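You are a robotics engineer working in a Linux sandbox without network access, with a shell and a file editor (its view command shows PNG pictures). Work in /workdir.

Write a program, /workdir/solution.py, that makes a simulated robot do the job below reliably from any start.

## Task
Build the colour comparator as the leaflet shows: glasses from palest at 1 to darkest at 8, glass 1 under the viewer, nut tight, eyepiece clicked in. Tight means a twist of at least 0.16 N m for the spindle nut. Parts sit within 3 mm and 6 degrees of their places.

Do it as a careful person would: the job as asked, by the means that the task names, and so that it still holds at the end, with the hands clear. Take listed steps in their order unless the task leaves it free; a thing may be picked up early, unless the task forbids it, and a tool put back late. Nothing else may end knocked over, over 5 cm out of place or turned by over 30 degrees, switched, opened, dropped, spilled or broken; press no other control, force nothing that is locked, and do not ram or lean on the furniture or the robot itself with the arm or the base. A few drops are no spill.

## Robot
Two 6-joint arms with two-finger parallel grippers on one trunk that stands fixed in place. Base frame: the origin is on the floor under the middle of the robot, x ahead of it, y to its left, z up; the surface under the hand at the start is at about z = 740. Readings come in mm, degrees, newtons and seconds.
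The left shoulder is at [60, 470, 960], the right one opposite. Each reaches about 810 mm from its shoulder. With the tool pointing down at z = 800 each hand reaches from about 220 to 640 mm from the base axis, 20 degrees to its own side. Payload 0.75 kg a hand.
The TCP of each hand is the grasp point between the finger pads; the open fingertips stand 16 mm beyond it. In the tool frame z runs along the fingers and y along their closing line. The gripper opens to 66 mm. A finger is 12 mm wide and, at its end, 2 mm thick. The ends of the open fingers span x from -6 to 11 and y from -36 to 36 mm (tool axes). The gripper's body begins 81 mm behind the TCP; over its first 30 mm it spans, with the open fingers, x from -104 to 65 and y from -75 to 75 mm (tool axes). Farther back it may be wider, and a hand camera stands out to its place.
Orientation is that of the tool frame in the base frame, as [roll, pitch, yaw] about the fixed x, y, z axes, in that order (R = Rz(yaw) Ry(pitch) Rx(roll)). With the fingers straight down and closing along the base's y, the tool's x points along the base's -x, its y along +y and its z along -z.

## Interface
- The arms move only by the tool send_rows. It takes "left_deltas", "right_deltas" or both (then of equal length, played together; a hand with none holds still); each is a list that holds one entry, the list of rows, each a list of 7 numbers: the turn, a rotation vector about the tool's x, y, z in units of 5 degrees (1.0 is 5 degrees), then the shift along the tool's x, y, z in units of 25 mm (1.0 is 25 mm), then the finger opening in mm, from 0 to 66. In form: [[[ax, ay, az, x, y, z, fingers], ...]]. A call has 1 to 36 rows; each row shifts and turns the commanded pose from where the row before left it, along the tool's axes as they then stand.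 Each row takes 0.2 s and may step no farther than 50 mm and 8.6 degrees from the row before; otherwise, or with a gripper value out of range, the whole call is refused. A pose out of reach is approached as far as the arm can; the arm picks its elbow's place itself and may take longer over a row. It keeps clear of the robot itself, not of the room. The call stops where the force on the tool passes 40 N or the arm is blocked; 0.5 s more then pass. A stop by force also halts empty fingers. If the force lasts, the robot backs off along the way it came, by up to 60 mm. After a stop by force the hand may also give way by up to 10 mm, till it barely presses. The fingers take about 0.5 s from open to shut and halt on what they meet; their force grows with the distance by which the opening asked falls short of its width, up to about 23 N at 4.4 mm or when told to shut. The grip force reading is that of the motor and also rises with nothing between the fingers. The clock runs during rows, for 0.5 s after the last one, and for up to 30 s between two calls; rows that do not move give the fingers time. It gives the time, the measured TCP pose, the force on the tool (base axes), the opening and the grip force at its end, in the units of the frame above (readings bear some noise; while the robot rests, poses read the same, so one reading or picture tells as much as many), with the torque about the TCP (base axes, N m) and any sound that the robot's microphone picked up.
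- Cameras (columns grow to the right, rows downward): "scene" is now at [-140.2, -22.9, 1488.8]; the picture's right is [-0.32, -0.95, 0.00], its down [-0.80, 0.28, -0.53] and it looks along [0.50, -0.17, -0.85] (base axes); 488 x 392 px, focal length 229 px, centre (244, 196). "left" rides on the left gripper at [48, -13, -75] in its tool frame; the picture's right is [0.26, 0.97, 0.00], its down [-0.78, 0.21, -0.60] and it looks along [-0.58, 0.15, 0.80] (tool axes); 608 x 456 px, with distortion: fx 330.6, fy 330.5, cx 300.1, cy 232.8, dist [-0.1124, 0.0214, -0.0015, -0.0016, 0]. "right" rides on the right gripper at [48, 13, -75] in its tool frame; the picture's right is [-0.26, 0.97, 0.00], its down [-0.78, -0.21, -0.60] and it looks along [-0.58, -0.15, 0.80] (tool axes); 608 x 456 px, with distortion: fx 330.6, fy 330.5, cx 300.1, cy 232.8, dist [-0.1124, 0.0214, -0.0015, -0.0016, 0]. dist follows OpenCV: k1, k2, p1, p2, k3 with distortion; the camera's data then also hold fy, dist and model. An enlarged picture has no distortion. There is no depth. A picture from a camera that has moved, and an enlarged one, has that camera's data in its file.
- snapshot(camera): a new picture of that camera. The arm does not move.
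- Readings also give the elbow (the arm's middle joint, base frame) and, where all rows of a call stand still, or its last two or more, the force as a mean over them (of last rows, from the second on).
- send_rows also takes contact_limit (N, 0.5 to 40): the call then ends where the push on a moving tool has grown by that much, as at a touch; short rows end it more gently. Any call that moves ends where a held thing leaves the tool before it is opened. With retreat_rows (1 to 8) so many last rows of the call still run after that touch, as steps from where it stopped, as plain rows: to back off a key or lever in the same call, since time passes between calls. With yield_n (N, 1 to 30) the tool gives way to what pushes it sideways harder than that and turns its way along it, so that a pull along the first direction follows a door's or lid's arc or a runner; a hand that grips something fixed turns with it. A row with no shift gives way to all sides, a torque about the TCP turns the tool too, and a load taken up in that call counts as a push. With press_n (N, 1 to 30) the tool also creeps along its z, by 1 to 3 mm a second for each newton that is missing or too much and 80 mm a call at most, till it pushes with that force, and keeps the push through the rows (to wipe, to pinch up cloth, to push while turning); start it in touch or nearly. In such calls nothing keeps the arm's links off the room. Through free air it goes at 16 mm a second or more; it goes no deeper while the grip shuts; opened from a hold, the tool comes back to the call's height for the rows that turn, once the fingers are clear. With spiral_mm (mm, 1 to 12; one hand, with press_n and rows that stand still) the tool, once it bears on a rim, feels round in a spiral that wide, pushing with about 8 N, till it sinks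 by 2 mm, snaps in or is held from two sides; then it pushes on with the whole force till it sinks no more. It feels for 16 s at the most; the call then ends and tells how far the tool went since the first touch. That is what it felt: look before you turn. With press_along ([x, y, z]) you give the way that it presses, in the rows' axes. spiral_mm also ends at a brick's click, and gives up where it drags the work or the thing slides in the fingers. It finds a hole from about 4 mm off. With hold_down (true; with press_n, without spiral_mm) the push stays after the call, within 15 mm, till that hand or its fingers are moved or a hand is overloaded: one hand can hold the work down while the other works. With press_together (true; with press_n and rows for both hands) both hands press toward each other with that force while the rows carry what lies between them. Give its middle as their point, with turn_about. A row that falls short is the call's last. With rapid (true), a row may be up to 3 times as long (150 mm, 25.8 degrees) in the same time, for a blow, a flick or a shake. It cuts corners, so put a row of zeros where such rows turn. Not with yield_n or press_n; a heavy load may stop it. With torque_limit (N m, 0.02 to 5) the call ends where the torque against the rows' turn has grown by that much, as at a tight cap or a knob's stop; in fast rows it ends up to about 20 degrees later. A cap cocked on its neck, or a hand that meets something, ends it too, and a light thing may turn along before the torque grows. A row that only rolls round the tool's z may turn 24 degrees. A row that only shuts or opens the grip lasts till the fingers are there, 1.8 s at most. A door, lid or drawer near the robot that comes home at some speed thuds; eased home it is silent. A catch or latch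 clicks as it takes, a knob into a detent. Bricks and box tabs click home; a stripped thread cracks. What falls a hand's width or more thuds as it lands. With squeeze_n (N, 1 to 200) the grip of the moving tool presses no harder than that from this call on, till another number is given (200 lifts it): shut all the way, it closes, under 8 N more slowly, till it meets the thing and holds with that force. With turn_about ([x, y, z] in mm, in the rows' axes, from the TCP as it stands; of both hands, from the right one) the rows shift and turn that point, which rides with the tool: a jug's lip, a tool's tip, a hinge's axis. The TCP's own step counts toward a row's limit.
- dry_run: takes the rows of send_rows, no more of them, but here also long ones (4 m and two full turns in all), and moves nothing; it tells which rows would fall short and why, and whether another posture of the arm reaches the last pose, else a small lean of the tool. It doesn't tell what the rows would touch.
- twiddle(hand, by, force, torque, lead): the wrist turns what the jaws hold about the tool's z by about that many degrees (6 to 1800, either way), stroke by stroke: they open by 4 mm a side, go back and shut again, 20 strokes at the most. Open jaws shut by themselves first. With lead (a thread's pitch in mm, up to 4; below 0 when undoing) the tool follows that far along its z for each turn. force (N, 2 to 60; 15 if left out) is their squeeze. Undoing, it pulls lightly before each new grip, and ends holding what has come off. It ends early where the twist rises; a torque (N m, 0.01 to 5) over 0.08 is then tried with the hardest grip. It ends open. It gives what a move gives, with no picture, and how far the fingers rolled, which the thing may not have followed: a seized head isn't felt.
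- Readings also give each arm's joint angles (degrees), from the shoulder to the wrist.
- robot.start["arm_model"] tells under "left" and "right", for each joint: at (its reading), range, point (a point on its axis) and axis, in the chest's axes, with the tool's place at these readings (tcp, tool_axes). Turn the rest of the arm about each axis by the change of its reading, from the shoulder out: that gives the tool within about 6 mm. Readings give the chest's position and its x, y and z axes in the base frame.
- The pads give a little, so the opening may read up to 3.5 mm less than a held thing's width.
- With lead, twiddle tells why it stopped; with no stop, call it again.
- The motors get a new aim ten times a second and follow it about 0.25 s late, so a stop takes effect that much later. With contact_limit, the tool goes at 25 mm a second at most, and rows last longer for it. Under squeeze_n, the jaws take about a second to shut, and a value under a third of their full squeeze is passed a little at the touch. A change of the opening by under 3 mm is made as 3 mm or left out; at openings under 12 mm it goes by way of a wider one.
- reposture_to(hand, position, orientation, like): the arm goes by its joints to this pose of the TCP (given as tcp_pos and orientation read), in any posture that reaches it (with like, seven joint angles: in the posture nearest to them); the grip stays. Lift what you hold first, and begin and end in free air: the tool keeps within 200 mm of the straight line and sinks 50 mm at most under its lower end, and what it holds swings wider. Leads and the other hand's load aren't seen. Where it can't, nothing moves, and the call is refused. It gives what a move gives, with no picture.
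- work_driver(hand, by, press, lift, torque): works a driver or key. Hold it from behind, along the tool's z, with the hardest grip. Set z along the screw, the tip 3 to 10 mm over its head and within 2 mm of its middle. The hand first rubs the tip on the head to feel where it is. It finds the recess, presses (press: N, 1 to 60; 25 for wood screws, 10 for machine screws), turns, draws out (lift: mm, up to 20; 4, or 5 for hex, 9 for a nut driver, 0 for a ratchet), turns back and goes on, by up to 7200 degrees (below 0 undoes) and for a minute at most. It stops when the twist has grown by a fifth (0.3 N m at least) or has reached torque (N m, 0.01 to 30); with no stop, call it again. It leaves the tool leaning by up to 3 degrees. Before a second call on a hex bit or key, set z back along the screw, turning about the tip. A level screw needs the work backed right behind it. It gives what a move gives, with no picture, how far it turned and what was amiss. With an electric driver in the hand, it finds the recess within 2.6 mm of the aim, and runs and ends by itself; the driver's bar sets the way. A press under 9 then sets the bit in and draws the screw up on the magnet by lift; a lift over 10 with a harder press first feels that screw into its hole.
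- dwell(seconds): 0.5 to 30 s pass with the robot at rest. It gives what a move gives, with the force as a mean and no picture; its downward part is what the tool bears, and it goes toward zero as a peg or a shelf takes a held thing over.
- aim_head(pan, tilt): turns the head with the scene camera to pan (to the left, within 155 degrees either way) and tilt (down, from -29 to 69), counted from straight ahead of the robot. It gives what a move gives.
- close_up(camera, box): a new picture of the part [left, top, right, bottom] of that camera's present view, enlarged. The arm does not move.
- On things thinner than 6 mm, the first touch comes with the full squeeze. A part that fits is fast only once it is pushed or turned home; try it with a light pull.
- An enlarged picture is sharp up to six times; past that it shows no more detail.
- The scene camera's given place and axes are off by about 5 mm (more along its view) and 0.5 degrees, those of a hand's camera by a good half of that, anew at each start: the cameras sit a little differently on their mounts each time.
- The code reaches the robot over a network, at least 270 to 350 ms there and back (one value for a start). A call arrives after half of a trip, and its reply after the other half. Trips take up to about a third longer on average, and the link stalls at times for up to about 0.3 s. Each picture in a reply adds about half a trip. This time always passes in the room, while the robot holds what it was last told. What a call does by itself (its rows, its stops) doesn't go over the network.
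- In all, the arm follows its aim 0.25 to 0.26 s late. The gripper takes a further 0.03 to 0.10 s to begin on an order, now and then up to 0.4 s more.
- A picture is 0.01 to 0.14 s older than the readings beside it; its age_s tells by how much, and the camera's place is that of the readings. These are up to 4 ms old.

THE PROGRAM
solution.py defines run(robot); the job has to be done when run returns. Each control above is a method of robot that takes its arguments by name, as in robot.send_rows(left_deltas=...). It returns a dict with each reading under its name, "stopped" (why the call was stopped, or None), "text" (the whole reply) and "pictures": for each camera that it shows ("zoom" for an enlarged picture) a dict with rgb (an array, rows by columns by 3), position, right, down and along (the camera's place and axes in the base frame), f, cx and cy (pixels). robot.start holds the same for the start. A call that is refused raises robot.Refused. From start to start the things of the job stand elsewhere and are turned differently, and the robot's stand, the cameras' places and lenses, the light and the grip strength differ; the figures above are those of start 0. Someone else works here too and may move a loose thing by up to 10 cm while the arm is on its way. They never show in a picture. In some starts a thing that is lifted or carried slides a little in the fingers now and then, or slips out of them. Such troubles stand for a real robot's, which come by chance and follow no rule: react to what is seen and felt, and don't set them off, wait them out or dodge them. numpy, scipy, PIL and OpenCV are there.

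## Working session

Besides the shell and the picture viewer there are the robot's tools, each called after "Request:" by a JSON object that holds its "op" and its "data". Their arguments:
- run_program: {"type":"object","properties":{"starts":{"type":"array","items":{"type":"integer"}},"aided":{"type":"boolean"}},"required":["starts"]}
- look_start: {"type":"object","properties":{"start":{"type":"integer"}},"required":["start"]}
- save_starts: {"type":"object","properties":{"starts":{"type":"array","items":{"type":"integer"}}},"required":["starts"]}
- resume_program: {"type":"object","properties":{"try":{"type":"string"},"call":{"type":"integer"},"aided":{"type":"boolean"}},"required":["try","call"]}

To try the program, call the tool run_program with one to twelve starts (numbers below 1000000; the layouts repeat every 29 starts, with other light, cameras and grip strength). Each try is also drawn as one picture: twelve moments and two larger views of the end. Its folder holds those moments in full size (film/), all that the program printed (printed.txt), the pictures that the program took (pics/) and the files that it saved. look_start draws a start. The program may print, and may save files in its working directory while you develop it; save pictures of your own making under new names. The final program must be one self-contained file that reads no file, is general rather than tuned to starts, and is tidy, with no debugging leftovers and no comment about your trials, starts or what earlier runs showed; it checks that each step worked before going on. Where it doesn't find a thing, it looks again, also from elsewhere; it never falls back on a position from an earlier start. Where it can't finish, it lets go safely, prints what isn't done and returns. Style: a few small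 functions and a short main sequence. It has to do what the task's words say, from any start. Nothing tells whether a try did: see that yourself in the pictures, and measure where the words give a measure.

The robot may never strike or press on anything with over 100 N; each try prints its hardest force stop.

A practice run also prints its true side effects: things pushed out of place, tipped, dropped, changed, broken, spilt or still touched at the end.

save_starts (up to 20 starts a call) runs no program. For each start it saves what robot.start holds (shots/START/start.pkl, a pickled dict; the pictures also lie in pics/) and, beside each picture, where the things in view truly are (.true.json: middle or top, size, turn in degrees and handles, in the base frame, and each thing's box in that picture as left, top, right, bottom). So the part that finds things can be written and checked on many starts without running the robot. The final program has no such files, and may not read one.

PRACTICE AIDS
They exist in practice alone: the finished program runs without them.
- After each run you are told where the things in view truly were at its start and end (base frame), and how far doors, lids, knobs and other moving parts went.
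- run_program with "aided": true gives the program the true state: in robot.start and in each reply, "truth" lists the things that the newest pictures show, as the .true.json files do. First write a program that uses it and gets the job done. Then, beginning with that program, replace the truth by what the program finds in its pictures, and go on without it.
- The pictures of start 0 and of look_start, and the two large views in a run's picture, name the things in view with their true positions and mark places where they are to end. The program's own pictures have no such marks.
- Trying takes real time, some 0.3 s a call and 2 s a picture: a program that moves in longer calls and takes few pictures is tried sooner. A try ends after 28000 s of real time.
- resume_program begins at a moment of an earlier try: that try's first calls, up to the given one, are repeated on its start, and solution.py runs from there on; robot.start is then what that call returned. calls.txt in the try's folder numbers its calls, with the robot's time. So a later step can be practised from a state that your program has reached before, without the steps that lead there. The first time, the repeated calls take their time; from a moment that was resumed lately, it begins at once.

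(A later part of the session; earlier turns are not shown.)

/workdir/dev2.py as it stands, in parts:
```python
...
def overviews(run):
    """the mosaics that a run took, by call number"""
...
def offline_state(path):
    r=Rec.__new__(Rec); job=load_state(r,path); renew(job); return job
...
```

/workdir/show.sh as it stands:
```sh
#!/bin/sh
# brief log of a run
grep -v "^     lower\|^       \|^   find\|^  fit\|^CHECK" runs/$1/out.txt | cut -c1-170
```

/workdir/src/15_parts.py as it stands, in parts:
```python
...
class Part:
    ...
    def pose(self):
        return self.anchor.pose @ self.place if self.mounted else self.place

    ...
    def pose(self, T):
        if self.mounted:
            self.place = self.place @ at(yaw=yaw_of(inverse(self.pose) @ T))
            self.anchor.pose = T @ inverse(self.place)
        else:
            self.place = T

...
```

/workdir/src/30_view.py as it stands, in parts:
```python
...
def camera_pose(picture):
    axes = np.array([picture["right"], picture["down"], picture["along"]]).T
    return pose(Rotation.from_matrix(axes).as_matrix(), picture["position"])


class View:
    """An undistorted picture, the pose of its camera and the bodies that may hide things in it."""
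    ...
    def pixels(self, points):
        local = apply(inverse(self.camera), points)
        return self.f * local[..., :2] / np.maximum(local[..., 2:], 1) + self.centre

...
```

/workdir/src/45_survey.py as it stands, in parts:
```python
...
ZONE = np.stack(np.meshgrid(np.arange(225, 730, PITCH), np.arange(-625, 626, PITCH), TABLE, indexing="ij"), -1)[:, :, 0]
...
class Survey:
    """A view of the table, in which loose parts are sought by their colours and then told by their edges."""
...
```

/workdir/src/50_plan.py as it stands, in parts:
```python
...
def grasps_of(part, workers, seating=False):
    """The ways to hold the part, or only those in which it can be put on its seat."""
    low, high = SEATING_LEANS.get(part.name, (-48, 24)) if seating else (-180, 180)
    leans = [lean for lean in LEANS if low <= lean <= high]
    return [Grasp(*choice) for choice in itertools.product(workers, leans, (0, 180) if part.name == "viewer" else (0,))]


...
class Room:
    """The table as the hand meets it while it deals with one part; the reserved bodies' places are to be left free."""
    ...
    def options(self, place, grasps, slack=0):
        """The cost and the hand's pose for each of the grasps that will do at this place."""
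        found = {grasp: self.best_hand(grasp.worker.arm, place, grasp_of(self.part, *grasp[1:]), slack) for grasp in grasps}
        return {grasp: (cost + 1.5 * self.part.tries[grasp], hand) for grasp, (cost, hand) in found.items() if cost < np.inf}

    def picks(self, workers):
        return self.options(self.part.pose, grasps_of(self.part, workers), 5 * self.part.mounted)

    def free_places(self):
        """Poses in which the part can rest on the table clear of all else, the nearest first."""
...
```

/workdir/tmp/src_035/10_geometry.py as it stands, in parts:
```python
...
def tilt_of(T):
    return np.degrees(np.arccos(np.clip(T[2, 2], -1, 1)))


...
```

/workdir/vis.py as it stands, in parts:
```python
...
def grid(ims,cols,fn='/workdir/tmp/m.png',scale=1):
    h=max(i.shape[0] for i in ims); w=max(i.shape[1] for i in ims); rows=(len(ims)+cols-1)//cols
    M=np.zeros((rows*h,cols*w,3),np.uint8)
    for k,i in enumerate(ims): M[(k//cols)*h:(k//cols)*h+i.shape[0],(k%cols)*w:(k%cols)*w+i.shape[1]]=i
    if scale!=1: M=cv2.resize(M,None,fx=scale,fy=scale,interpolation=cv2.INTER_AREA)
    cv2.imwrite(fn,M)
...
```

```bash
cd /workdir; cp -r src tmp/src_038; echo == 22; head -30 runs/038_start22/out.txt | cut -c1-150; echo == 20; head -22 runs/038_start20/out.txt | cut -c1-150; echo == 18; sh show.sh 038_start18 | grep -v 'seat\|glance \[\]\|STEP mount_\(wh\|cr\|ye\|go\|or\|red\)' | head -50; echo == 25; sh show.sh 038_start25 | head -50; ls runs/038_start22/pics | head -5;  ls runs/038_start22/pics | wc -l
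```

```text
== 22
STEP get_bearings clock 0.0 call 0 real 0 cpu 0
   find base 740 0
TROUBLE the base is not to be seen
       base 0.16 0.21 0.18 [533.18  81.33 740.  ] 0 -100
       base 0.21 0.16 0.18 [532.47  82.39 740.  ] 0 81
       base 0.24 0.21 0.18 [531.36  82.62 740.  ] 0 -104
       base 0.30 0.20 0.18 [531.11  82.73 740.  ] 0 76
   find base 740 0.24
TROUBLE the base is not to be seen
   find base 740 0
TROUBLE the base is not to be seen
   find base 740 0
TROUBLE the base is not to be seen
       base 0.25 0.21 0.19 [531.38  82.76 740.  ] 0 -103
       base 0.32 0.20 0.19 [531.06  83.01 740.  ] 0 77
       base 0.17 0.21 0.19 [531.87  81.47 739.99] 0 -100
       base 0.21 0.18 0.19 [531.93  82.8  740.  ] 0 81
   find base 740 0.24
TROUBLE the base is not to be seen
   find base 740 0
TROUBLE the base is not to be seen
   find base 740 0
TROUBLE the base is not to be seen
       base 0.24 0.21 0.18 [530.86  82.81 739.99] 0 -103
       base 0.28 0.20 0.18 [531.11  82.81 740.  ] 0 77
       base 0.18 0.22 0.18 [533.09  81.49 739.99] 0 -99
       base 0.21 0.17 0.18 [532.53  82.04 739.99] 0 81
   find base 740 0.23
TROUBLE the base is not to be seen
Traceback (most recent call last):
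== 20
STEP get_bearings clock 0.0 call 0 real 0 cpu 0
   find base 740 0
TROUBLE the base is not to be seen
       base 0.67 0.75 0.70 [544.93  54.13 739.85] 0 85
       base 0.46 0.51 0.70 [544.97  54.27 739.91] 0 -95
       base 0.67 0.75 0.70 [544.93  54.14 739.86] 0 85
       base 0.46 0.51 0.70 [544.98  54.28 739.91] 0 -95
       base 0.40 0.33 0.35 [549.76 109.26 739.98] 0 -95
       base 0.27 0.19 0.35 [549.6  108.55 739.98] 0 85
   find base 740 0.71
  fit001 base     share 0.81 n 560 inn [ 4.7 -0.1 -5.  -0.1 -0.3 -0. ] sd [10.  10.  10.   0.4  0.4  1. ] 0.2s
  fit002          share 0.98 n 66 inn [-1.4  0.8  2.7 -0.1  0.1  0. ] sd [3.5 3.5 3.5 0.4 0.4 0.4] 0.0s
  fit003 base     share 0.74 n 486 inn [ 4.6 -8.3  5.2 -1.  -0.8  0.6] sd [11.9 10.9  8.5  2.3  2.1  4.2] 0.6s
  fit004 base     share 0.81 n 535 inn [-0.2 -0.   0.4 -0.1 -0.1 -0.1] sd [1.  1.  0.9 0.3 0.3 0.3] 0.1s
  fit005 base     share 0.80 n 437 inn [ 2.  -0.3  1.4 -0.  -0.6  0.1] sd [4.9 1.7 3.8 0.3 1.  0.5] 0.1s
  fit006 base     share 0.75 n 468 inn [ 0.2  0.7 -0.4 -0.  -0.1  0.1] sd [1.1 2.  1.8 0.4 0.3 0.3] 0.1s
  fit007 base     share 0.85 n 362 inn [-1.5 -0.1  0.3  0.1  0.1  0.1] sd [2.2 1.8 2.5 0.4 0.4 0.3] 0.1s
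  fit008          share 0.98 n 66 inn [-0.3 -0.1  1.7 -0.   0.1  0.2] sd [3.5 3.5 3.5 0.4 0.4 0.4] 0.0s
  fit009 base     share 0.71 n 480 inn [ 5.2 -5.2  2.3  0.2  0.2  1.7] sd [7.8 9.  9.4 2.2 2.4 3.6] 0.5s
  fit010 base     share 0.69 n 524 inn [ 0.8  0.1  0.1  0.1 -0.2  0. ] sd [0.9 0.8 0.8 0.3 0.3 0.3] 0.1s
  fit011 base     share 0.83 n 452 inn [ 0.3  0.2 -0.5  0.2 -0.3 -0.1] sd [1.9 3.4 3.  0.7 0.3 0.5] 0.1s
  fit012 base     share 0.82 n 509 inn [ 1.1  0.5  1.   0.  -0.2  0. ] sd [1.8 1.1 1.8 0.3 0.4 0.3] 0.2s
== 18
STEP get_bearings clock 0.0 call 0 real 0 cpu 1
  offsets [array([-1.06, -0.89,  1.28,  3.02,  0.34, -0.57]), array([ 0.85, -0.52,  0.61, -4.16,  0.47, -0.18])] head [-1.7   5.   11.89 -0.29 -0.3   0.54] [512.76  46.34
STEP place_base clock 87.1 call 39 real 94 cpu 7
  tow [-40   0] cost 17.3, staying inf []
  tow [-20 -20] cost 14.6, staying 14.7 []
  tow [0 0] cost 14.4, staying 14.4 []
STEP mount_filter clock 165.6 call 100 real 209 cpu 27
  route filter left (-36, 0) cost 2.3 + 1.4 None
  route wheel left (12, 0) cost 0.2 + 0.1 None
STEP turn_wheel clock 314.7 call 176 real 362 cpu 33
  tab [ 0  0  0  0  0  0  0 15]
  tab [0 0 0 0 0 0 0 0]
  tab [17  0  0  0  0  0  0  0]
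  glance [('orange', 0.03)]
  route white left (12, 0) cost 0.2 + 0.1 None
  tab [1 0 0 0 0 0 0 0]
  tab [20  0  0  0  0  0  0  0]
  route cream left (12, 0) cost 0.2 + 0.2 None
  tab [0 0 0 0 0 0 0 0]
  tab [30  0  0  0  0  0  0  0]
  route yellow left (0, 0) cost 0.0 + 0.0 None
  tab [12  0  0  0  0  0  0  0]
  tab [9 0 0 0 0 0 0 0]
  route gold left (0, 0) cost 0.0 + 0.0 None
  tab [0 0 0 0 0 0 0 0]
  tab [2 0 0 0 0 0 0 0]
  route orange left (-36, 0) cost 4.9 + 1.2 None
  tab [12  0  0  0  0  0  0  0]
  tab [8 0 0 0 0 0 0 0]
  tab [0 0 0 0 0 0 0 0]
  route red left (0, 0) cost 0.0 + 0.0 None
  tab [0 0 0 0 0 0 0 0]
  tab [0 0 0 0 0 0 0 0]
STEP mount_brown clock 608.8 call 367 real 696 cpu 47
  route brown left (12, 0) cost 0.3 + 0.2 None
TROUBLE the brown is not where it was
  route brown left (-12, 0) cost 0.1 + 0.6 None
  tab [0 0 0 0 0 0 0 0]
  tab [0 0 0 0 0 0 0 0]
STEP mount_black clock 682.6 call 414 real 791 cpu 53
  route black left (24, 0) cost 0.6 + 1.0 None
  tab [2 0 0 0 0 0 0 0]
  tab [0 0 0 0 0 0 0 0]
STEP turn_wheel clock 727.3 call 442 real 848 cpu 54
  tab [0 0 0 0 0 0 0 0]
  tab [0 0 0 0 0 0 0 0]
  tab [31  0  0  0  0  0  0  0]
STEP mount_cover clock 756.4 call 462 real 893 cpu 58
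TROUBLE neither hand can bring the cover
TROUBLE neither hand can bring the cover
== 25
STEP get_bearings clock 0.0 call 0 real 0 cpu 0
  offsets [array([ 1.98,  0.04, -0.01, -2.35,  0.05,  1.28]), array([-0.83, -1.03,  1.62,  1.82, -0.49, -0.17])] head [ 20.46 -16.55   1.49  -0.01   0.07  -0.53] [485.22 
STEP place_base clock 87.1 call 39 real 92 cpu 7
  tow [-80 -40] cost 13.5, staying inf ['nut']
  route nut right (0, 0) cost 0.0 + 4.9 (array([ 464., -350.,  740.]), 0)
TROUBLE the nut is not where it was
  tow [-80 -40] cost 13.5, staying inf ['nut']
  route nut right (-12, 0) cost 0.1 + 5.1 (array([ 464., -350.,  740.]), 0)
TROUBLE the nut is not where it was
  tow [-80 100] cost 20.6, staying inf ['brown']
  route brown left (0, 0) cost 0.0 + 5.2 (array([425., 315., 739.]), 0)
TROUBLE the brown is not where it was
  glance []
  tow [-60  80] cost 19.7, staying inf ['brown']
  route brown left (-12, 0) cost 0.2 + 4.8 (array([390., 210., 739.]), 0)
TROUBLE the brown is not where it was
  tow [ -20 -140] cost 22.6, staying inf ['filter', 'cover']
  route filter right (0, 0) cost 0.0 + 5.2 (array([ 465., -525.,  739.]), 0)
  glance [('filter', 0.352)]
  tow [ -20 -140] cost 17.6, staying inf ['cover']
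TROUBLE neither hand can bring the cover
  glance []
  tow [   0 -140] cost 19.7, staying inf ['cover']
TROUBLE neither hand can bring the cover
  tow [-80 -20] cost 63.0, staying inf []
  tow [-40   0] cost 7.2, staying 6.1 []
  tow [0 0] cost 4.2, staying 4.2 []
STEP mount_filter clock 552.7 call 287 real 661 cpu 139
  glance []
  route filter right (-12, 0) cost 0.1 + 0.2 None
  seat filter [-1.72 -0.72  5.07] tilt 2.2 yaw 70.0
  seat filter [-0.19  0.23 -0.53] tilt 0.3 yaw 70.0
STEP mount_wheel clock 606.5 call 318 real 720 cpu 141
  glance []
  route wheel left (-36, 0) cost 1.4 + 1.5 None
TROUBLE the wheel is not where it was
  route wheel left (-48, 0) cost 2.1 + 2.1 None
TROUBLE the wheel is not where it was
  route wheel left (-24, 0) cost 2.6 + 1.6 None
TROUBLE the wheel is not where it was
  glance [('black', 0.03)]
  route wheel left (24, 0) cost 4.8 + 0.5 None
TROUBLE the wheel is not where it was
Traceback (most recent call last):
  File "/workdir/dev2.py", line 42, in run
    try: f(rec)
  File "solution.py", line 1644, in run
    dev2.hook(robot, 9); vis.run(robot)
  File "/workdir/src/70_job.py", line 289, in run
    while steps and job.attempt(*steps[0][1:]):
000_left.json
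000_left.png
000_right.json
000_right.png
000_scene.json
150
```

View /workdir/runs/038_start22/film.png

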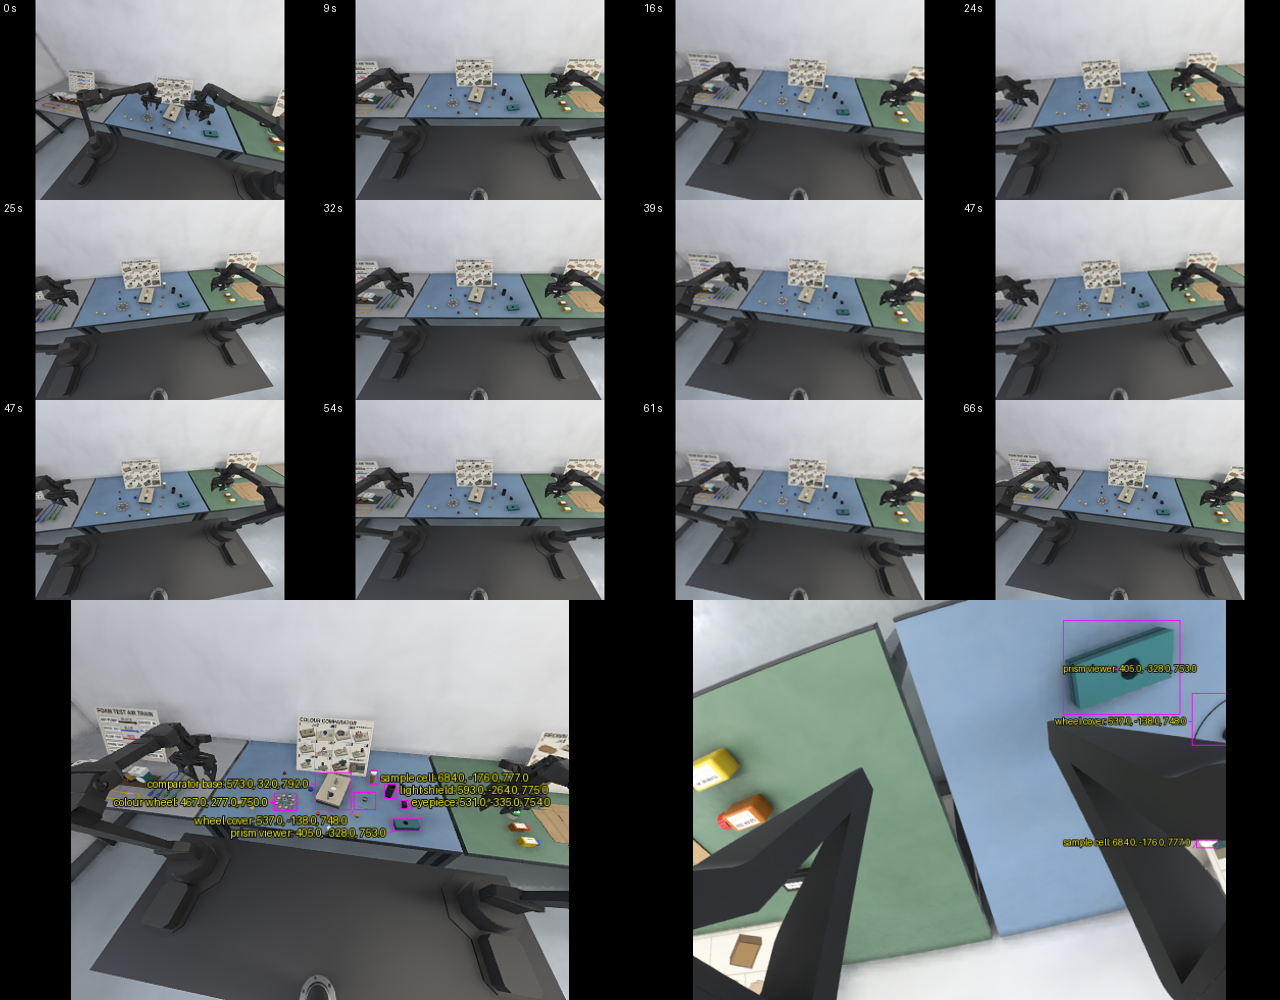

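```bash
cd /workdir && sed -n 76,140p dev2.py; cat > tmp/a.py <<'EOF'
from dev2 import *
ims=[]
for run in ('038_start22','038_start20','038_start25'):
    P=overviews(run)[0]
    v=View(P,camera_pose(P)); S=Survey(v,[])
    im=P['rgb'][:,:,::-1].copy(); im[S.free==0]//=3
    px=v.pixels(ZONE[::10,::10].reshape(-1,3)); lo=px.min(0).astype(int)-60; hi=px.max(0).astype(int)+40
    im=im[max(0,lo[1]):hi[1],max(0,lo[0]):hi[0]]; ims.append(cv2.resize(im,None,fx=1300/im.shape[1],fy=1300/im.shape[1]))
grid(ims,1,'/workdir/tmp/m.jpg')
EOF
python - < tmp/a.py
```

```text
    job=load_state(robot,path); renew(job); skip=[True]; traced=Job.attempt; init=Job.__init__
    def attempt(self,step,*a):
        name=step.__name__+''.join('_'+str(getattr(x,'name',x)) for x in a)
        if skip[0]:
            skip[0]=name!=after; return True
        return traced(self,step,*a)
    Job.attempt=attempt; job.setbacks=0
    Job.__new__=lambda cls,*a: job; Job.__init__=lambda self,robot: None
    vis.run(robot)
def renew(job):
    """brings a pickled job up to the present classes"""
    K=Kit(); K.table=getattr(job.parts,'table',None)
    for n,p in job.parts.items():
        for k,v in K[n].__dict__.items():
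            if k not in('anchor','mounted','place','tries','floor') and not(k=='seat' and p.mounted) or k not in p.__dict__: setattr(p,k,v)
        K[n]=p
    job.parts=K; job.stale=True
    for w in job.workers: w.parts=K
def overviews(run):
    """the mosaics that a run took, by call number"""
    from PIL import Image
    C=pickle.load(open(f'/workdir/runs/{run}/calls.pkl','rb')); out={}
    def pic(n,cam):
        F=sorted((f for f in glob.glob(f'/workdir/runs/{run}/pics/*.png') if '/000_' not in f),key=lambda f:int(os.path.basename(f).split('_')[0]))
        N=[c['n'] for c in C if c['name'] in('snapshot','close_up','aim_head')]; f=F[N.index(n)+len(F)-len(N)]
        return dict(json.load(open(f[:-3]+'json')),rgb=np.array(Image.open(f).convert('RGB')))
    for k,c in enumerate(C):
        if c['name']=='snapshot' and C[k+1:] and C[k+1]['name']=='close_up' and C[k+1]['args']['camera']=='scene':
            tiles=list(itertools.takewhile(lambda d:d['name']=='close_up' and d['args']['camera']=='scene',C[k+1:]))
            out[c['n']]=lambda c=c,tiles=tiles: mosaic(pic(c['n'],'scene'),[pic(t['n'],'zoom') for t in tiles])
    return out
def offline_state(path):
    r=Rec.__new__(Rec); job=load_state(r,path); renew(job); return job
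def resume_later(robot,path,after,n):
    """as resume, but the robot has gone on since the checkpoint"""
    global load_state
    plain=load_state
    def load_state(robot,path):
        job=plain(robot,path); robot.n=n
        for w in job.workers:
            w.arm.read(robot.start); w.arm.aim=w.arm.joints; w.arm.way=np.zeros(6); w.arm.opening=max(w.arm.width,40)
        return job
    resume(robot,path,after)Traceback (most recent call last):
  File "<stdin>", line 4, in <module>
KeyError: 0
```

View /workdir/tmp/m.jpg

```text
The path /workdir/tmp/m.jpg does not exist. Please provide a valid path.
```

```bash
cd /workdir && sed -i 's/overviews(run)\[0\]/list(overviews(run).values())[0]()/' tmp/a.py && python - < tmp/a.py
```

```text
numpy/_core/fromnumeric.py:3860: RuntimeWarning: Mean of empty slice.
  return _methods._mean(a, axis=axis, dtype=dtype,
numpy/_core/_methods.py:136: RuntimeWarning: invalid value encountered in divide
  ret = um.true_divide(
```

View /workdir/tmp/m.jpg

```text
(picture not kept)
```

```bash
cd /workdir && sed -i "s/in('snapshot','close_up','aim_head')/in('snapshot','close_up')/" dev2.py && sed -i "s/,'038_start25'//; s/1300/1100/g" tmp/a.py && python - < tmp/a.py; ls runs/038_start22/pics | grep png | head -14 | tr '\n' ' '; head -16 runs/038_start22/calls.txt | cut -c1-80
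```

```text
000_left.png 000_right.png 000_scene.png 005_scene.png 006_zoom.png 007_zoom.png 008_zoom.png 009_zoom.png 010_zoom.png 011_zoom.png 012_zoom.png 013_zoom.png 016_scene.png 017_zoom.png 1 4.0 s send_rows
2 7.6 s send_rows
3 9.1 s aim_head
4 9.4 s snapshot
5 9.9 s close_up
6 10.5 s close_up
7 11.1 s close_up
8 11.6 s close_up
9 12.2 s close_up
10 12.7 s close_up
11 13.3 s close_up
12 13.8 s close_up
13 16.2 s aim_head
14 16.6 s snapshot
15 17.2 s close_up
16 17.7 s close_up
```

View /workdir/tmp/m.jpg

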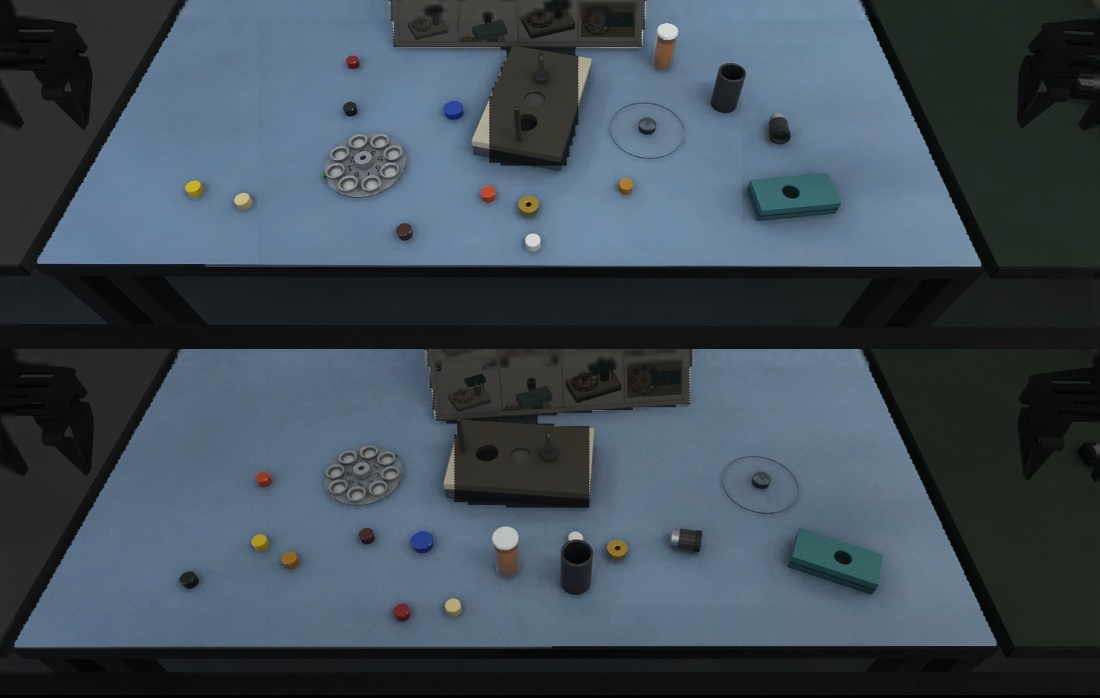

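```bash
cd /workdir && grep -v '^       ' runs/038_start25/out.txt | head -60 | cut -c1-200; cat > tmp/a.py <<'EOF'
from dev2 import *
job=offline_state('/workdir/runs/038_start18/state_mount_cover.pkl')
for n,p in job.parts.items(): print(n,p.mounted,p.pose[:3,3].round(),round(tilt_of(p.pose)))
part=job.parts['cover']; part.tries.clear(); room=Room(job.parts,part)
show=lambda d:{(g.worker.arm.side,g.lean):round(c,1) for g,(c,_) in d.items()}
print('ends',show(room.options(part.anchor.pose@part.seat,grasps_of(part,job.workers,True),5)))
print('picks',show(room.picks(job.workers)))
for pl in room.free_places(): print(pl[:2,3],show(room.options(pl,grasps_of(part,job.workers))))
EOF
python - < tmp/a.py | cut -c1-330
```

```text
STEP get_bearings clock 0.0 call 0 real 0 cpu 0
   find base 740 0.75
  fit001 base     share 0.84 n 562 inn [ 1.5 -0.  -1.8  0.1 -0.1  0. ] sd [10.  10.  10.   0.4  0.4  1. ] 0.2s
  fit002          share 0.98 n 66 inn [ 1.6 -0.8  0.   0.1  0.1 -0.2] sd [3.5 3.5 3.5 0.4 0.4 0.4] 0.0s
  fit003 base     share 0.79 n 470 inn [ 27.6 -23.5   0.1   1.4   1.3  -1.5] sd [10.9 10.9  7.6  2.1  2.1  4.4] 0.6s
  fit004 base     share 0.78 n 511 inn [ 3.8  1.9  3.2  0.5 -0.7 -0.3] sd [2.7 4.3 4.  0.9 0.6 0.5] 0.1s
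  fit005 base     share 0.83 n 501 inn [ 4.4 -0.8  2.9 -0.1 -0.6 -0.5] sd [2.  1.2 1.6 0.3 0.4 0.4] 0.1s
  fit006 base     share 0.89 n 401 inn [ 1.1 -3.3  1.6 -0.5  0.1 -0.3] sd [2.4 2.6 2.4 0.5 0.5 0.3] 0.2s
  fit007 base     share 0.79 n 477 inn [-0.3  0.  -0.6  0.   0.3 -0. ] sd [2.4 2.5 3.4 0.4 0.4 0.2] 0.1s
  fit008          share 0.97 n 66 inn [ 1.1 -0.5 -1.1 -0.2  0.2  0.2] sd [3.5 3.5 3.5 0.4 0.4 0.4] 0.0s
  fit009 base     share 0.77 n 516 inn [14.1 -2.3 -1.1 -1.2  0.5  0.7] sd [8.7 8.2 9.  2.1 2.4 3.7] 0.6s
  fit010 base     share 0.87 n 525 inn [ 4.1  0.7  4.2 -0.3 -0.8  0.5] sd [4.5 2.1 3.4 0.4 0.8 0.6] 0.1s
  fit011 base     share 0.84 n 453 inn [-3.5 -3.6  1.9 -0.3  0.4 -0.4] sd [1.5 2.  1.9 0.4 0.3 0.4] 0.2s
  fit012 base     share 0.86 n 416 inn [0.1 0.1 0.9 0.4 0.  0.2] sd [1.9 1.4 1.5 0.4 0.5 0.3] 0.1s
  fit013 base     share 0.80 n 479 inn [-1.   0.5 -0.9  0.2  0.  -0.1] sd [1.5 1.8 2.5 0.3 0.3 0.2] 0.1s
  offsets [array([ 1.98,  0.04, -0.01, -2.35,  0.05,  1.28]), array([-0.83, -1.03,  1.62,  1.82, -0.49, -0.17])] head [ 20.46 -16.55   1.49  -0.01   0.07  -0.53] [485.22 -68.18 739.63] -85.80414844488
CHECKPOINT get_bearings call 39
STEP place_base clock 87.1 call 39 real 92 cpu 7
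   find base 740 0.76
   find wheel 740 0.8
   find viewer 740 0.81
   find cell 740 0.68
   find shield 740 0.79
   find cover 740 0.71
   find eyepiece 740 0.68
   find nut 740 0.72
   find filter 740 0.84
   find white 740 0.86
   find cream 740 0.81
   find yellow 740 0.77
   find gold 740 0.83
   find orange 740 0.86
   find red 740 0.8
   find brown 740 0.83
   find black 740 0.78
  tow [-80 -40] cost 13.5, staying inf ['nut']
  route nut right (0, 0) cost 0.0 + 4.9 (array([ 464., -350.,  740.]), 0)
  fit014 nut      share 0.30 n 99 inn [-2.7 -4.7  1.   0.3  0.2 -0. ] sd [5.  5.  1.5 1.  1.  3. ] 0.0s
  fit015 nut      share 0.23 n 92 inn [ 6.1 13.   0.1 -0.3  0.4  0. ] sd [5.  5.  1.5 1.  1.  3. ] 0.0s
  fit016 nut      share 0.23 n 94 inn [ 3.9 13.1  0.8 -0.5 -0.2  0.4] sd [4.8 4.9 2.  0.9 0.9 3.2] 0.0s
TROUBLE the nut is not where it was
   find base 740 0.76
   find wheel 740 0.8
   find viewer 740 0.81
   find cell 740 0.69
   find shield 740 0.79
   find cover 740 0.74
   find eyepiece 740 0.67
   find nut 740 0.73
   find filter 740 0.85
   find white 740 0.86
   find cream 740 0.8
   find yellow 740 0.78
   find gold 740 0.82
   find orange 740 0.85
   find red 740 0.8
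   find brown 740 0.84
   find black 740 0.77
  tow [-80 -40] cost 13.5, staying inf ['nut']
  route nut right (-12, 0) cost 0.1 + 5.1 (array([ 464., -350.,  740.]), 0)
base False [485.  57. 740.] 0
filter True [486.  55. 770.] 0
wheel True [472.  95. 784.] 0
white True [486.  55. 788.] 0
cream True [454.  57. 788.] 0
yellow True [433.  81. 788.] 0
gold True [435. 113. 788.] 0
orange True [459. 135. 788.] 0
red True [491. 132. 788.] 0
brown True [512. 108. 788.] 0
black True [510.  76. 788.] 0
cover False [ 577. -202.  739.] 0
nut False [ 379. -123.  740.] 0
cell False [ 449. -122.  740.] 0
shield False [ 354. -365.  740.] 0
viewer False [ 402. -255.  740.] 0
eyepiece False [ 492. -387.  754.] 88
ends {('left', 0): np.float64(0.1), ('left', 12): np.float64(0.1), ('left', -12): np.float64(0.2), ('left', 24): np.float64(0.5)}
picks {('right', 0): np.float64(1.2), ('right', 12): np.float64(0.7), ('right', -12): np.float64(0.4), ('right', 24): np.float64(0.6), ('right', -24): np.float64(0.9), ('right', 36): np.float64(1.3), ('right', -36): np.float64(1.3), ('right', 48): np.float64(2.3), ('right', -48): np.float64(2.2)}
[ 541. -210.] {('right', 0): np.float64(0.0), ('right', 12): np.float64(0.1), ('right', -12): np.float64(0.2), ('right', 24): np.float64(0.6), ('right', -24): np.float64(0.6), ('right', 36): np.float64(1.3), ('right', -36): np.float64(1.2), ('right', 48): np.float64(2.3), ('right', -48): np.float64(2.0)}
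[ 541. -175.] {('right', 0): np.float64(0.1), ('right', 12): np.float64(0.1), ('right', -12): np.float64(0.2), ('right', 24): np.float64(0.6), ('right', -24): np.float64(0.6), ('right', 36): np.float64(1.3), ('right', -36): np.float64(1.2), ('right', 48): np.float64(2.3), ('right', -48): np.float64(2.1)}
[ 541. -245.] {('right', 0): np.float64(0.0), ('right', 12): np.float64(0.1), ('right', -12): np.float64(0.2), ('right', 24): np.float64(0.6), ('right', -24): np.float64(0.6), ('right', 36): np.float64(1.3), ('right', -36): np.float64(1.2), ('right', 48): np.float64(2.4), ('right', -48): np.float64(2.0)}
[ 506. -210.] {('right', 0): np.float64(0.0), ('right', 12): np.float64(0.1), ('right', -12): np.float64(0.2), ('right', 24): np.float64(0.6), ('right', -24): np.float64(0.6), ('right', 36): np.float64(1.4), ('right', -36): np.float64(1.2), ('right', 48): np.float64(2.4), ('right', -48): np.float64(2.0)}
[ 436. -455.] {('right', 0): np.float64(0.0), ('right', 12): np.float64(0.3), ('right', -12): np.float64(0.1), ('right', 24): np.float64(0.8), ('right', -24): np.float64(0.5), ('right', 36): np.float64(1.7), ('right', -36): np.float64(1.1), ('right', 48): np.float64(2.8), ('right', -48): np.float64(2.0)}
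[ 401. -455.] {('right', 0): np.float64(0.0), ('right', 12): np.float64(0.3), ('right', -12): np.float64(0.1), ('right', 24): np.float64(0.9), ('right', -24): np.float64(0.5), ('right', 36): np.float64(1.8), ('right', -36): np.float64(1.1), ('right', 48): np.float64(2.9), ('right', -48): np.float64(2.0)}
[436. 245.] {('left', 0): np.float64(0.0), ('left', 12): np.float64(0.2), ('left', -12): np.float64(0.1), ('left', 24): np.float64(0.7), ('left', -24): np.float64(0.5), ('left', 36): np.float64(1.6), ('left', -36): np.float64(1.2), ('left', 48): np.float64(2.6), ('left', -48): np.float64(2.0)}
[401. 245.] {('left', 0): np.float64(0.0), ('left', 12): np.float64(0.2), ('left', -12): np.float64(0.1), ('left', 24): np.float64(0.8), ('left', -24): np.float64(0.5), ('left', 36): np.float64(1.6), ('left', -36): np.float64(1.1), ('left', 48): np.float64(2.7), ('left', -48): np.float64(2.0)}
[541. 280.] {('left', 0): np.float64(0.0), ('left', 12): np.float64(0.1), ('left', -12): np.float64(0.2), ('left', 24): np.float64(0.6), ('left', -24): np.float64(0.6), ('left', 36): np.float64(1.4), ('left', -36): np.float64(1.2), ('left', 48): np.float64(2.4), ('left', -48): np.float64(2.0)}
[506. 280.] {('left', 0): np.float64(0.0), ('left', 12): np.float64(0.1), ('left', -12): np.float64(0.1), ('left', 24): np.float64(0.6), ('left', -24): np.float64(0.6), ('left', 36): np.float64(1.4), ('left', -36): np.float64(1.2), ('left', 48): np.float64(2.5), ('left', -48): np.float64(2.0)}
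[471. 280.] {('left', 0): np.float64(0.0), ('left', 12): np.float64(0.2), ('left', -12): np.float64(0.1), ('left', 24): np.float64(0.7), ('left', -24): np.float64(0.5), ('left', 36): np.float64(1.5), ('left', -36): np.float64(1.2), ('left', 48): np.float64(2.6), ('left', -48): np.float64(2.0)}
[436. 280.] {('left', 0): np.float64(0.0), ('left', 12): np.float64(0.2), ('left', -12): np.float64(0.1), ('left', 24): np.float64(0.7), ('left', -24): np.float64(0.5), ('left', 36): np.float64(1.6), ('left', -36): np.float64(1.2), ('left', 48): np.float64(2.6), ('left', -48): np.float64(2.0)}
[401. 280.] {('left', 0): np.float64(0.0), ('left', 12): np.float64(0.2), ('left', -12): np.float64(0.1), ('left', 24): np.float64(0.8), ('left', -24): np.float64(0.5), ('left', 36): np.float64(1.7), ('left', -36): np.float64(1.1), ('left', 48): np.float64(2.7), ('left', -48): np.float64(2.0)}
[541. 315.] {('left', 0): np.float64(0.0), ('left', 12): np.float64(0.1), ('left', -12): np.float64(0.2), ('left', 24): np.float64(0.6), ('left', -24): np.float64(0.6), ('left', 36): np.float64(1.4), ('left', -36): np.float64(1.2), ('left', 48): np.float64(2.4), ('left', -48): np.float64(2.0)}
[506. 315.] {('left', 0): np.float64(0.0), ('left', 12): np.float64(0.2), ('left', -12): np.float64(0.1), ('left', 24): np.float64(0.6), ('left', -24): np.float64(0.5), ('left', 36): np.float64(1.5), ('left', -36): np.float64(1.2), ('left', 48): np.float64(2.5), ('left', -48): np.float64(2.0)}
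[471. 315.] {('left', 0): np.float64(0.0), ('left', 12): np.float64(0.2), ('left', -12): np.float64(0.1), ('left', 24): np.float64(0.7), ('left', -24): np.float64(0.5), ('left', 36): np.float64(1.6), ('left', -36): np.float64(1.2), ('left', 48): np.float64(2.6), ('left', -48): np.float64(2.0)}
[436. 315.] {('left', 0): np.float64(0.0), ('left', 12): np.float64(0.2), ('left', -12): np.float64(0.1), ('left', 24): np.float64(0.8), ('left', -24): np.float64(0.5), ('left', 36): np.float64(1.7), ('left', -36): np.float64(1.1), ('left', 48): np.float64(2.7), ('left', -48): np.float64(2.0)}
[401. 315.] {('left', 0): np.float64(0.0), ('left', 12): np.float64(0.3), ('left', -12): np.float64(0.1), ('left', 24): np.float64(0.8), ('left', -24): np.float64(0.5), ('left', 36): np.float64(1.7), ('left', -36): np.float64(1.1), ('left', 48): np.float64(2.8), ('left', -48): np.float64(2.0)}
[541. 350.] {('left', 0): np.float64(0.0), ('left', 12): np.float64(0.1), ('left', -12): np.float64(0.2), ('left', 24): np.float64(0.6), ('left', -24): np.float64(0.6), ('left', 36): np.float64(1.4), ('left', -36): np.float64(1.2), ('left', 48): np.float64(2.5), ('left', -48): np.float64(2.0)}
[506. 350.] {('left', 0): np.float64(0.0), ('left', 12): np.float64(0.2), ('left', -12): np.float64(0.1), ('left', 24): np.float64(0.7), ('left', -24): np.float64(0.5), ('left', 36): np.float64(1.5), ('left', -36): np.float64(1.2), ('left', 48): np.float64(2.5), ('left', -48): np.float64(2.0)}
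[471. 350.] {('left', 0): np.float64(0.0), ('left', 12): np.float64(0.2), ('left', -12): np.float64(0.1), ('left', 24): np.float64(0.7), ('left', -24): np.float64(0.5), ('left', 36): np.float64(1.6), ('left', -36): np.float64(1.2), ('left', 48): np.float64(2.6), ('left', -48): np.float64(2.0)}
[436. 350.] {('left', 0): np.float64(0.0), ('left', 12): np.float64(0.2), ('left', -12): np.float64(0.1), ('left', 24): np.float64(0.8), ('left', -24): np.float64(0.5), ('left', 36): np.float64(1.7), ('left', -36): np.float64(1.1), ('left', 48): np.float64(2.7), ('left', -48): np.float64(2.0)}
[401. 350.] {('left', 0): np.float64(0.0), ('left', 12): np.float64(0.3), ('left', -12): np.float64(0.1), ('left', 24): np.float64(0.9), ('left', -24): np.float64(0.5), ('left', 36): np.float64(1.8), ('left', -36): np.float64(1.1), ('left', 48): np.float64(2.8), ('left', -48): np.float64(2.0)}
[541. 385.] {('left', 0): np.float64(0.0), ('left', 12): np.float64(0.1), ('left', -12): np.float64(0.2), ('left', 24): np.float64(0.6), ('left', -24): np.float64(0.6), ('left', 36): np.float64(1.4), ('left', -36): np.float64(1.2), ('left', 48): np.float64(2.5), ('left', -48): np.float64(2.0)}
[506. 385.] {('left', 0): np.float64(0.0), ('left', 12): np.float64(0.2), ('left', -12): np.float64(0.1), ('left', 24): np.float64(0.7), ('left', -24): np.float64(0.5), ('left', 36): np.float64(1.5), ('left', -36): np.float64(1.2), ('left', 48): np.float64(2.6), ('left', -48): np.float64(2.0)}
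[471. 385.] {('left', 0): np.float64(0.0), ('left', 12): np.float64(0.2), ('left', -12): np.float64(0.1), ('left', 24): np.float64(0.7), ('left', -24): np.float64(0.5), ('left', 36): np.float64(1.6), ('left', -36): np.float64(1.2), ('left', 48): np.float64(2.6), ('left', -48): np.float64(2.0)}
[436. 385.] {('left', 0): np.float64(0.0), ('left', 12): np.float64(0.2), ('left', -12): np.float64(0.1), ('left', 24): np.float64(0.8), ('left', -24): np.float64(0.5), ('left', 36): np.float64(1.7), ('left', -36): np.float64(1.1), ('left', 48): np.float64(2.7), ('left', -48): np.float64(2.0)}
[401. 385.] {('left', 0): np.float64(0.0), ('left', 12): np.float64(0.3), ('left', -12): np.float64(0.1), ('left', 24): np.float64(0.9), ('left', -24): np.float64(0.5), ('left', 36): np.float64(1.8), ('left', -36): np.float64(1.1), ('left', 48): np.float64(2.8), ('left', -48): np.float64(2.0)}
[541. 420.] {('left', 0): np.float64(0.0), ('left', 12): np.float64(0.1), ('left', -12): np.float64(0.2), ('left', 24): np.float64(0.6), ('left', -24): np.float64(0.6), ('left', 36): np.float64(1.4), ('left', -36): np.float64(1.2), ('left', 48): np.float64(2.5), ('left', -48): np.float64(2.0)}
[506. 420.] {('left', 0): np.float64(0.0), ('left', 12): np.float64(0.2), ('left', -12): np.float64(0.2), ('left', 24): np.float64(0.7), ('left', -24): np.float64(0.6), ('left', 36): np.float64(1.5), ('left', -36): np.float64(1.2), ('left', 48): np.float64(2.6), ('left', -48): np.float64(2.0)}
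[471. 420.] {('left', 0): np.float64(0.0), ('left', 12): np.float64(0.2), ('left', -12): np.float64(0.1), ('left', 24): np.float64(0.7), ('left', -24): np.float64(0.5), ('left', 36): np.float64(1.6), ('left', -36): np.float64(1.2), ('left', 48): np.float64(2.7), ('left', -48): np.float64(2.0)}
[436. 420.] {('left', 0): np.float64(0.0), ('left', 12): np.float64(0.2), ('left', -12): np.float64(0.1), ('left', 24): np.float64(0.8), ('left', -24): np.float64(0.5), ('left', 36): np.float64(1.7), ('left', -36): np.float64(1.1), ('left', 48): np.float64(2.8), ('left', -48): np.float64(2.0)}
[401. 420.] {('left', 0): np.float64(0.0), ('left', 12): np.float64(0.3), ('left', -12): np.float64(0.1), ('left', 24): np.float64(0.9), ('left', -24): np.float64(0.5), ('left', 36): np.float64(1.8), ('left', -36): np.float64(1.1), ('left', 48): np.float64(2.8), ('left', -48): np.float64(2.0)}
[541. 455.] {('left', 0): np.float64(0.0), ('left', 12): np.float64(0.1), ('left', -12): np.float64(0.2), ('left', 24): np.float64(0.6), ('left', -24): np.float64(0.6), ('left', 36): np.float64(1.4), ('left', -36): np.float64(1.2), ('left', 48): np.float64(2.5), ('left', -48): np.float64(2.0)}
[506. 455.] {('left', 0): np.float64(0.0), ('left', 12): np.float64(0.2), ('left', -12): np.float64(0.2), ('left', 24): np.float64(0.7), ('left', -24): np.float64(0.6), ('left', 36): np.float64(1.5), ('left', -36): np.float64(1.2), ('left', 48): np.float64(2.6), ('left', -48): np.float64(2.0)}
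[471. 455.] {('left', 0): np.float64(0.0), ('left', 12): np.float64(0.2), ('left', -12): np.float64(0.1), ('left', 24): np.float64(0.7), ('left', -24): np.float64(0.5), ('left', 36): np.float64(1.6), ('left', -36): np.float64(1.2), ('left', 48): np.float64(2.7), ('left', -48): np.float64(2.0)}
[436. 455.] {('left', 0): np.float64(0.0), ('left', 12): np.float64(0.3), ('left', -12): np.float64(0.1), ('left', 24): np.float64(0.8), ('left', -24): np.float64(0.5), ('left', 36): np.float64(1.7), ('left', -36): np.float64(1.1), ('left', 48): np.float64(2.8), ('left', -48): np.float64(2.0)}
[401. 455.] {('left', 0): np.float64(0.0), ('left', 12): np.float64(0.3), ('left', -12): np.float64(0.1), ('left', 24): np.float64(0.9), ('left', -24): np.float64(0.5), ('left', 36): np.float64(1.8), ('left', -36): np.float64(1.1), ('left', 48): np.float64(2.9), ('left', -48): np.float64(2.0)}
[541. 490.] {('left', 0): np.float64(0.0), ('left', 12): np.float64(0.1), ('left', -12): np.float64(0.2), ('left', 24): np.float64(0.6), ('left', -24): np.float64(0.6), ('left', 36): np.float64(1.4), ('left', -36): np.float64(1.2), ('left', 48): np.float64(2.5), ('left', -48): np.float64(2.0)}
[506. 490.] {('left', 0): np.float64(0.0), ('left', 12): np.float64(0.2), ('left', -12): np.float64(0.2), ('left', 24): np.float64(0.7), ('left', -24): np.float64(0.6), ('left', 36): np.float64(1.5), ('left', -36): np.float64(1.2), ('left', 48): np.float64(2.6), ('left', -48): np.float64(2.0)}
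[471. 490.] {('left', 0): np.float64(0.0), ('left', 12): np.float64(0.2), ('left', -12): np.float64(0.1), ('left', 24): np.float64(0.7), ('left', -24): np.float64(0.5), ('left', 36): np.float64(1.6), ('left', -36): np.float64(1.2), ('left', 48): np.float64(2.7), ('left', -48): np.float64(2.0)}
[436. 490.] {('left', 0): np.float64(0.0), ('left', 12): np.float64(0.3), ('left', -12): np.float64(0.1), ('left', 24): np.float64(0.8), ('left', -24): np.float64(0.5), ('left', 36): np.float64(1.7), ('left', -36): np.float64(1.1), ('left', 48): np.float64(2.8), ('left', -48): np.float64(2.0)}
[401. 490.] {('left', 0): np.float64(0.0), ('left', 12): np.float64(0.3), ('left', -12): np.float64(0.1), ('left', 24): np.float64(0.9), ('left', -24): np.float64(0.5), ('left', 36): np.float64(1.8), ('left', -36): np.float64(1.1), ('left', 48): np.float64(2.9), ('left', -48): np.float64(2.0)}
[541. 525.] {('left', 0): np.float64(0.0), ('left', 12): np.float64(0.1), ('left', -12): np.float64(0.2), ('left', 24): np.float64(0.6), ('left', -24): np.float64(0.6), ('left', 36): np.float64(1.4), ('left', -36): np.float64(1.2), ('left', 48): np.float64(2.5), ('left', -48): np.float64(2.0)}
[506. 525.] {('left', 0): np.float64(0.0), ('left', 12): np.float64(0.2), ('left', -12): np.float64(0.1), ('left', 24): np.float64(0.7), ('left', -24): np.float64(0.6), ('left', 36): np.float64(1.5), ('left', -36): np.float64(1.2), ('left', 48): np.float64(2.6), ('left', -48): np.float64(2.0)}
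[471. 525.] {('left', 0): np.float64(0.0), ('left', 12): np.float64(0.2), ('left', -12): np.float64(0.1), ('left', 24): np.float64(0.7), ('left', -24): np.float64(0.5), ('left', 36): np.float64(1.6), ('left', -36): np.float64(1.2), ('left', 48): np.float64(2.7), ('left', -48): np.float64(2.0)}
[436. 525.] {('left', 0): np.float64(0.0), ('left', 12): np.float64(0.2), ('left', -12): np.float64(0.1), ('left', 24): np.float64(0.8), ('left', -24): np.float64(0.5), ('left', 36): np.float64(1.7), ('left', -36): np.float64(1.1), ('left', 48): np.float64(2.8), ('left', -48): np.float64(2.0)}
[401. 525.] {('left', 0): np.float64(0.0), ('left', 12): np.float64(0.3), ('left', -12): np.float64(0.1), ('left', 24): np.float64(0.9), ('left', -24): np.float64(0.5), ('left', 36): np.float64(1.8), ('left', -36): np.float64(1.1), ('left', 48): np.float64(2.8), ('left', -48): np.float64(2.0)}
```

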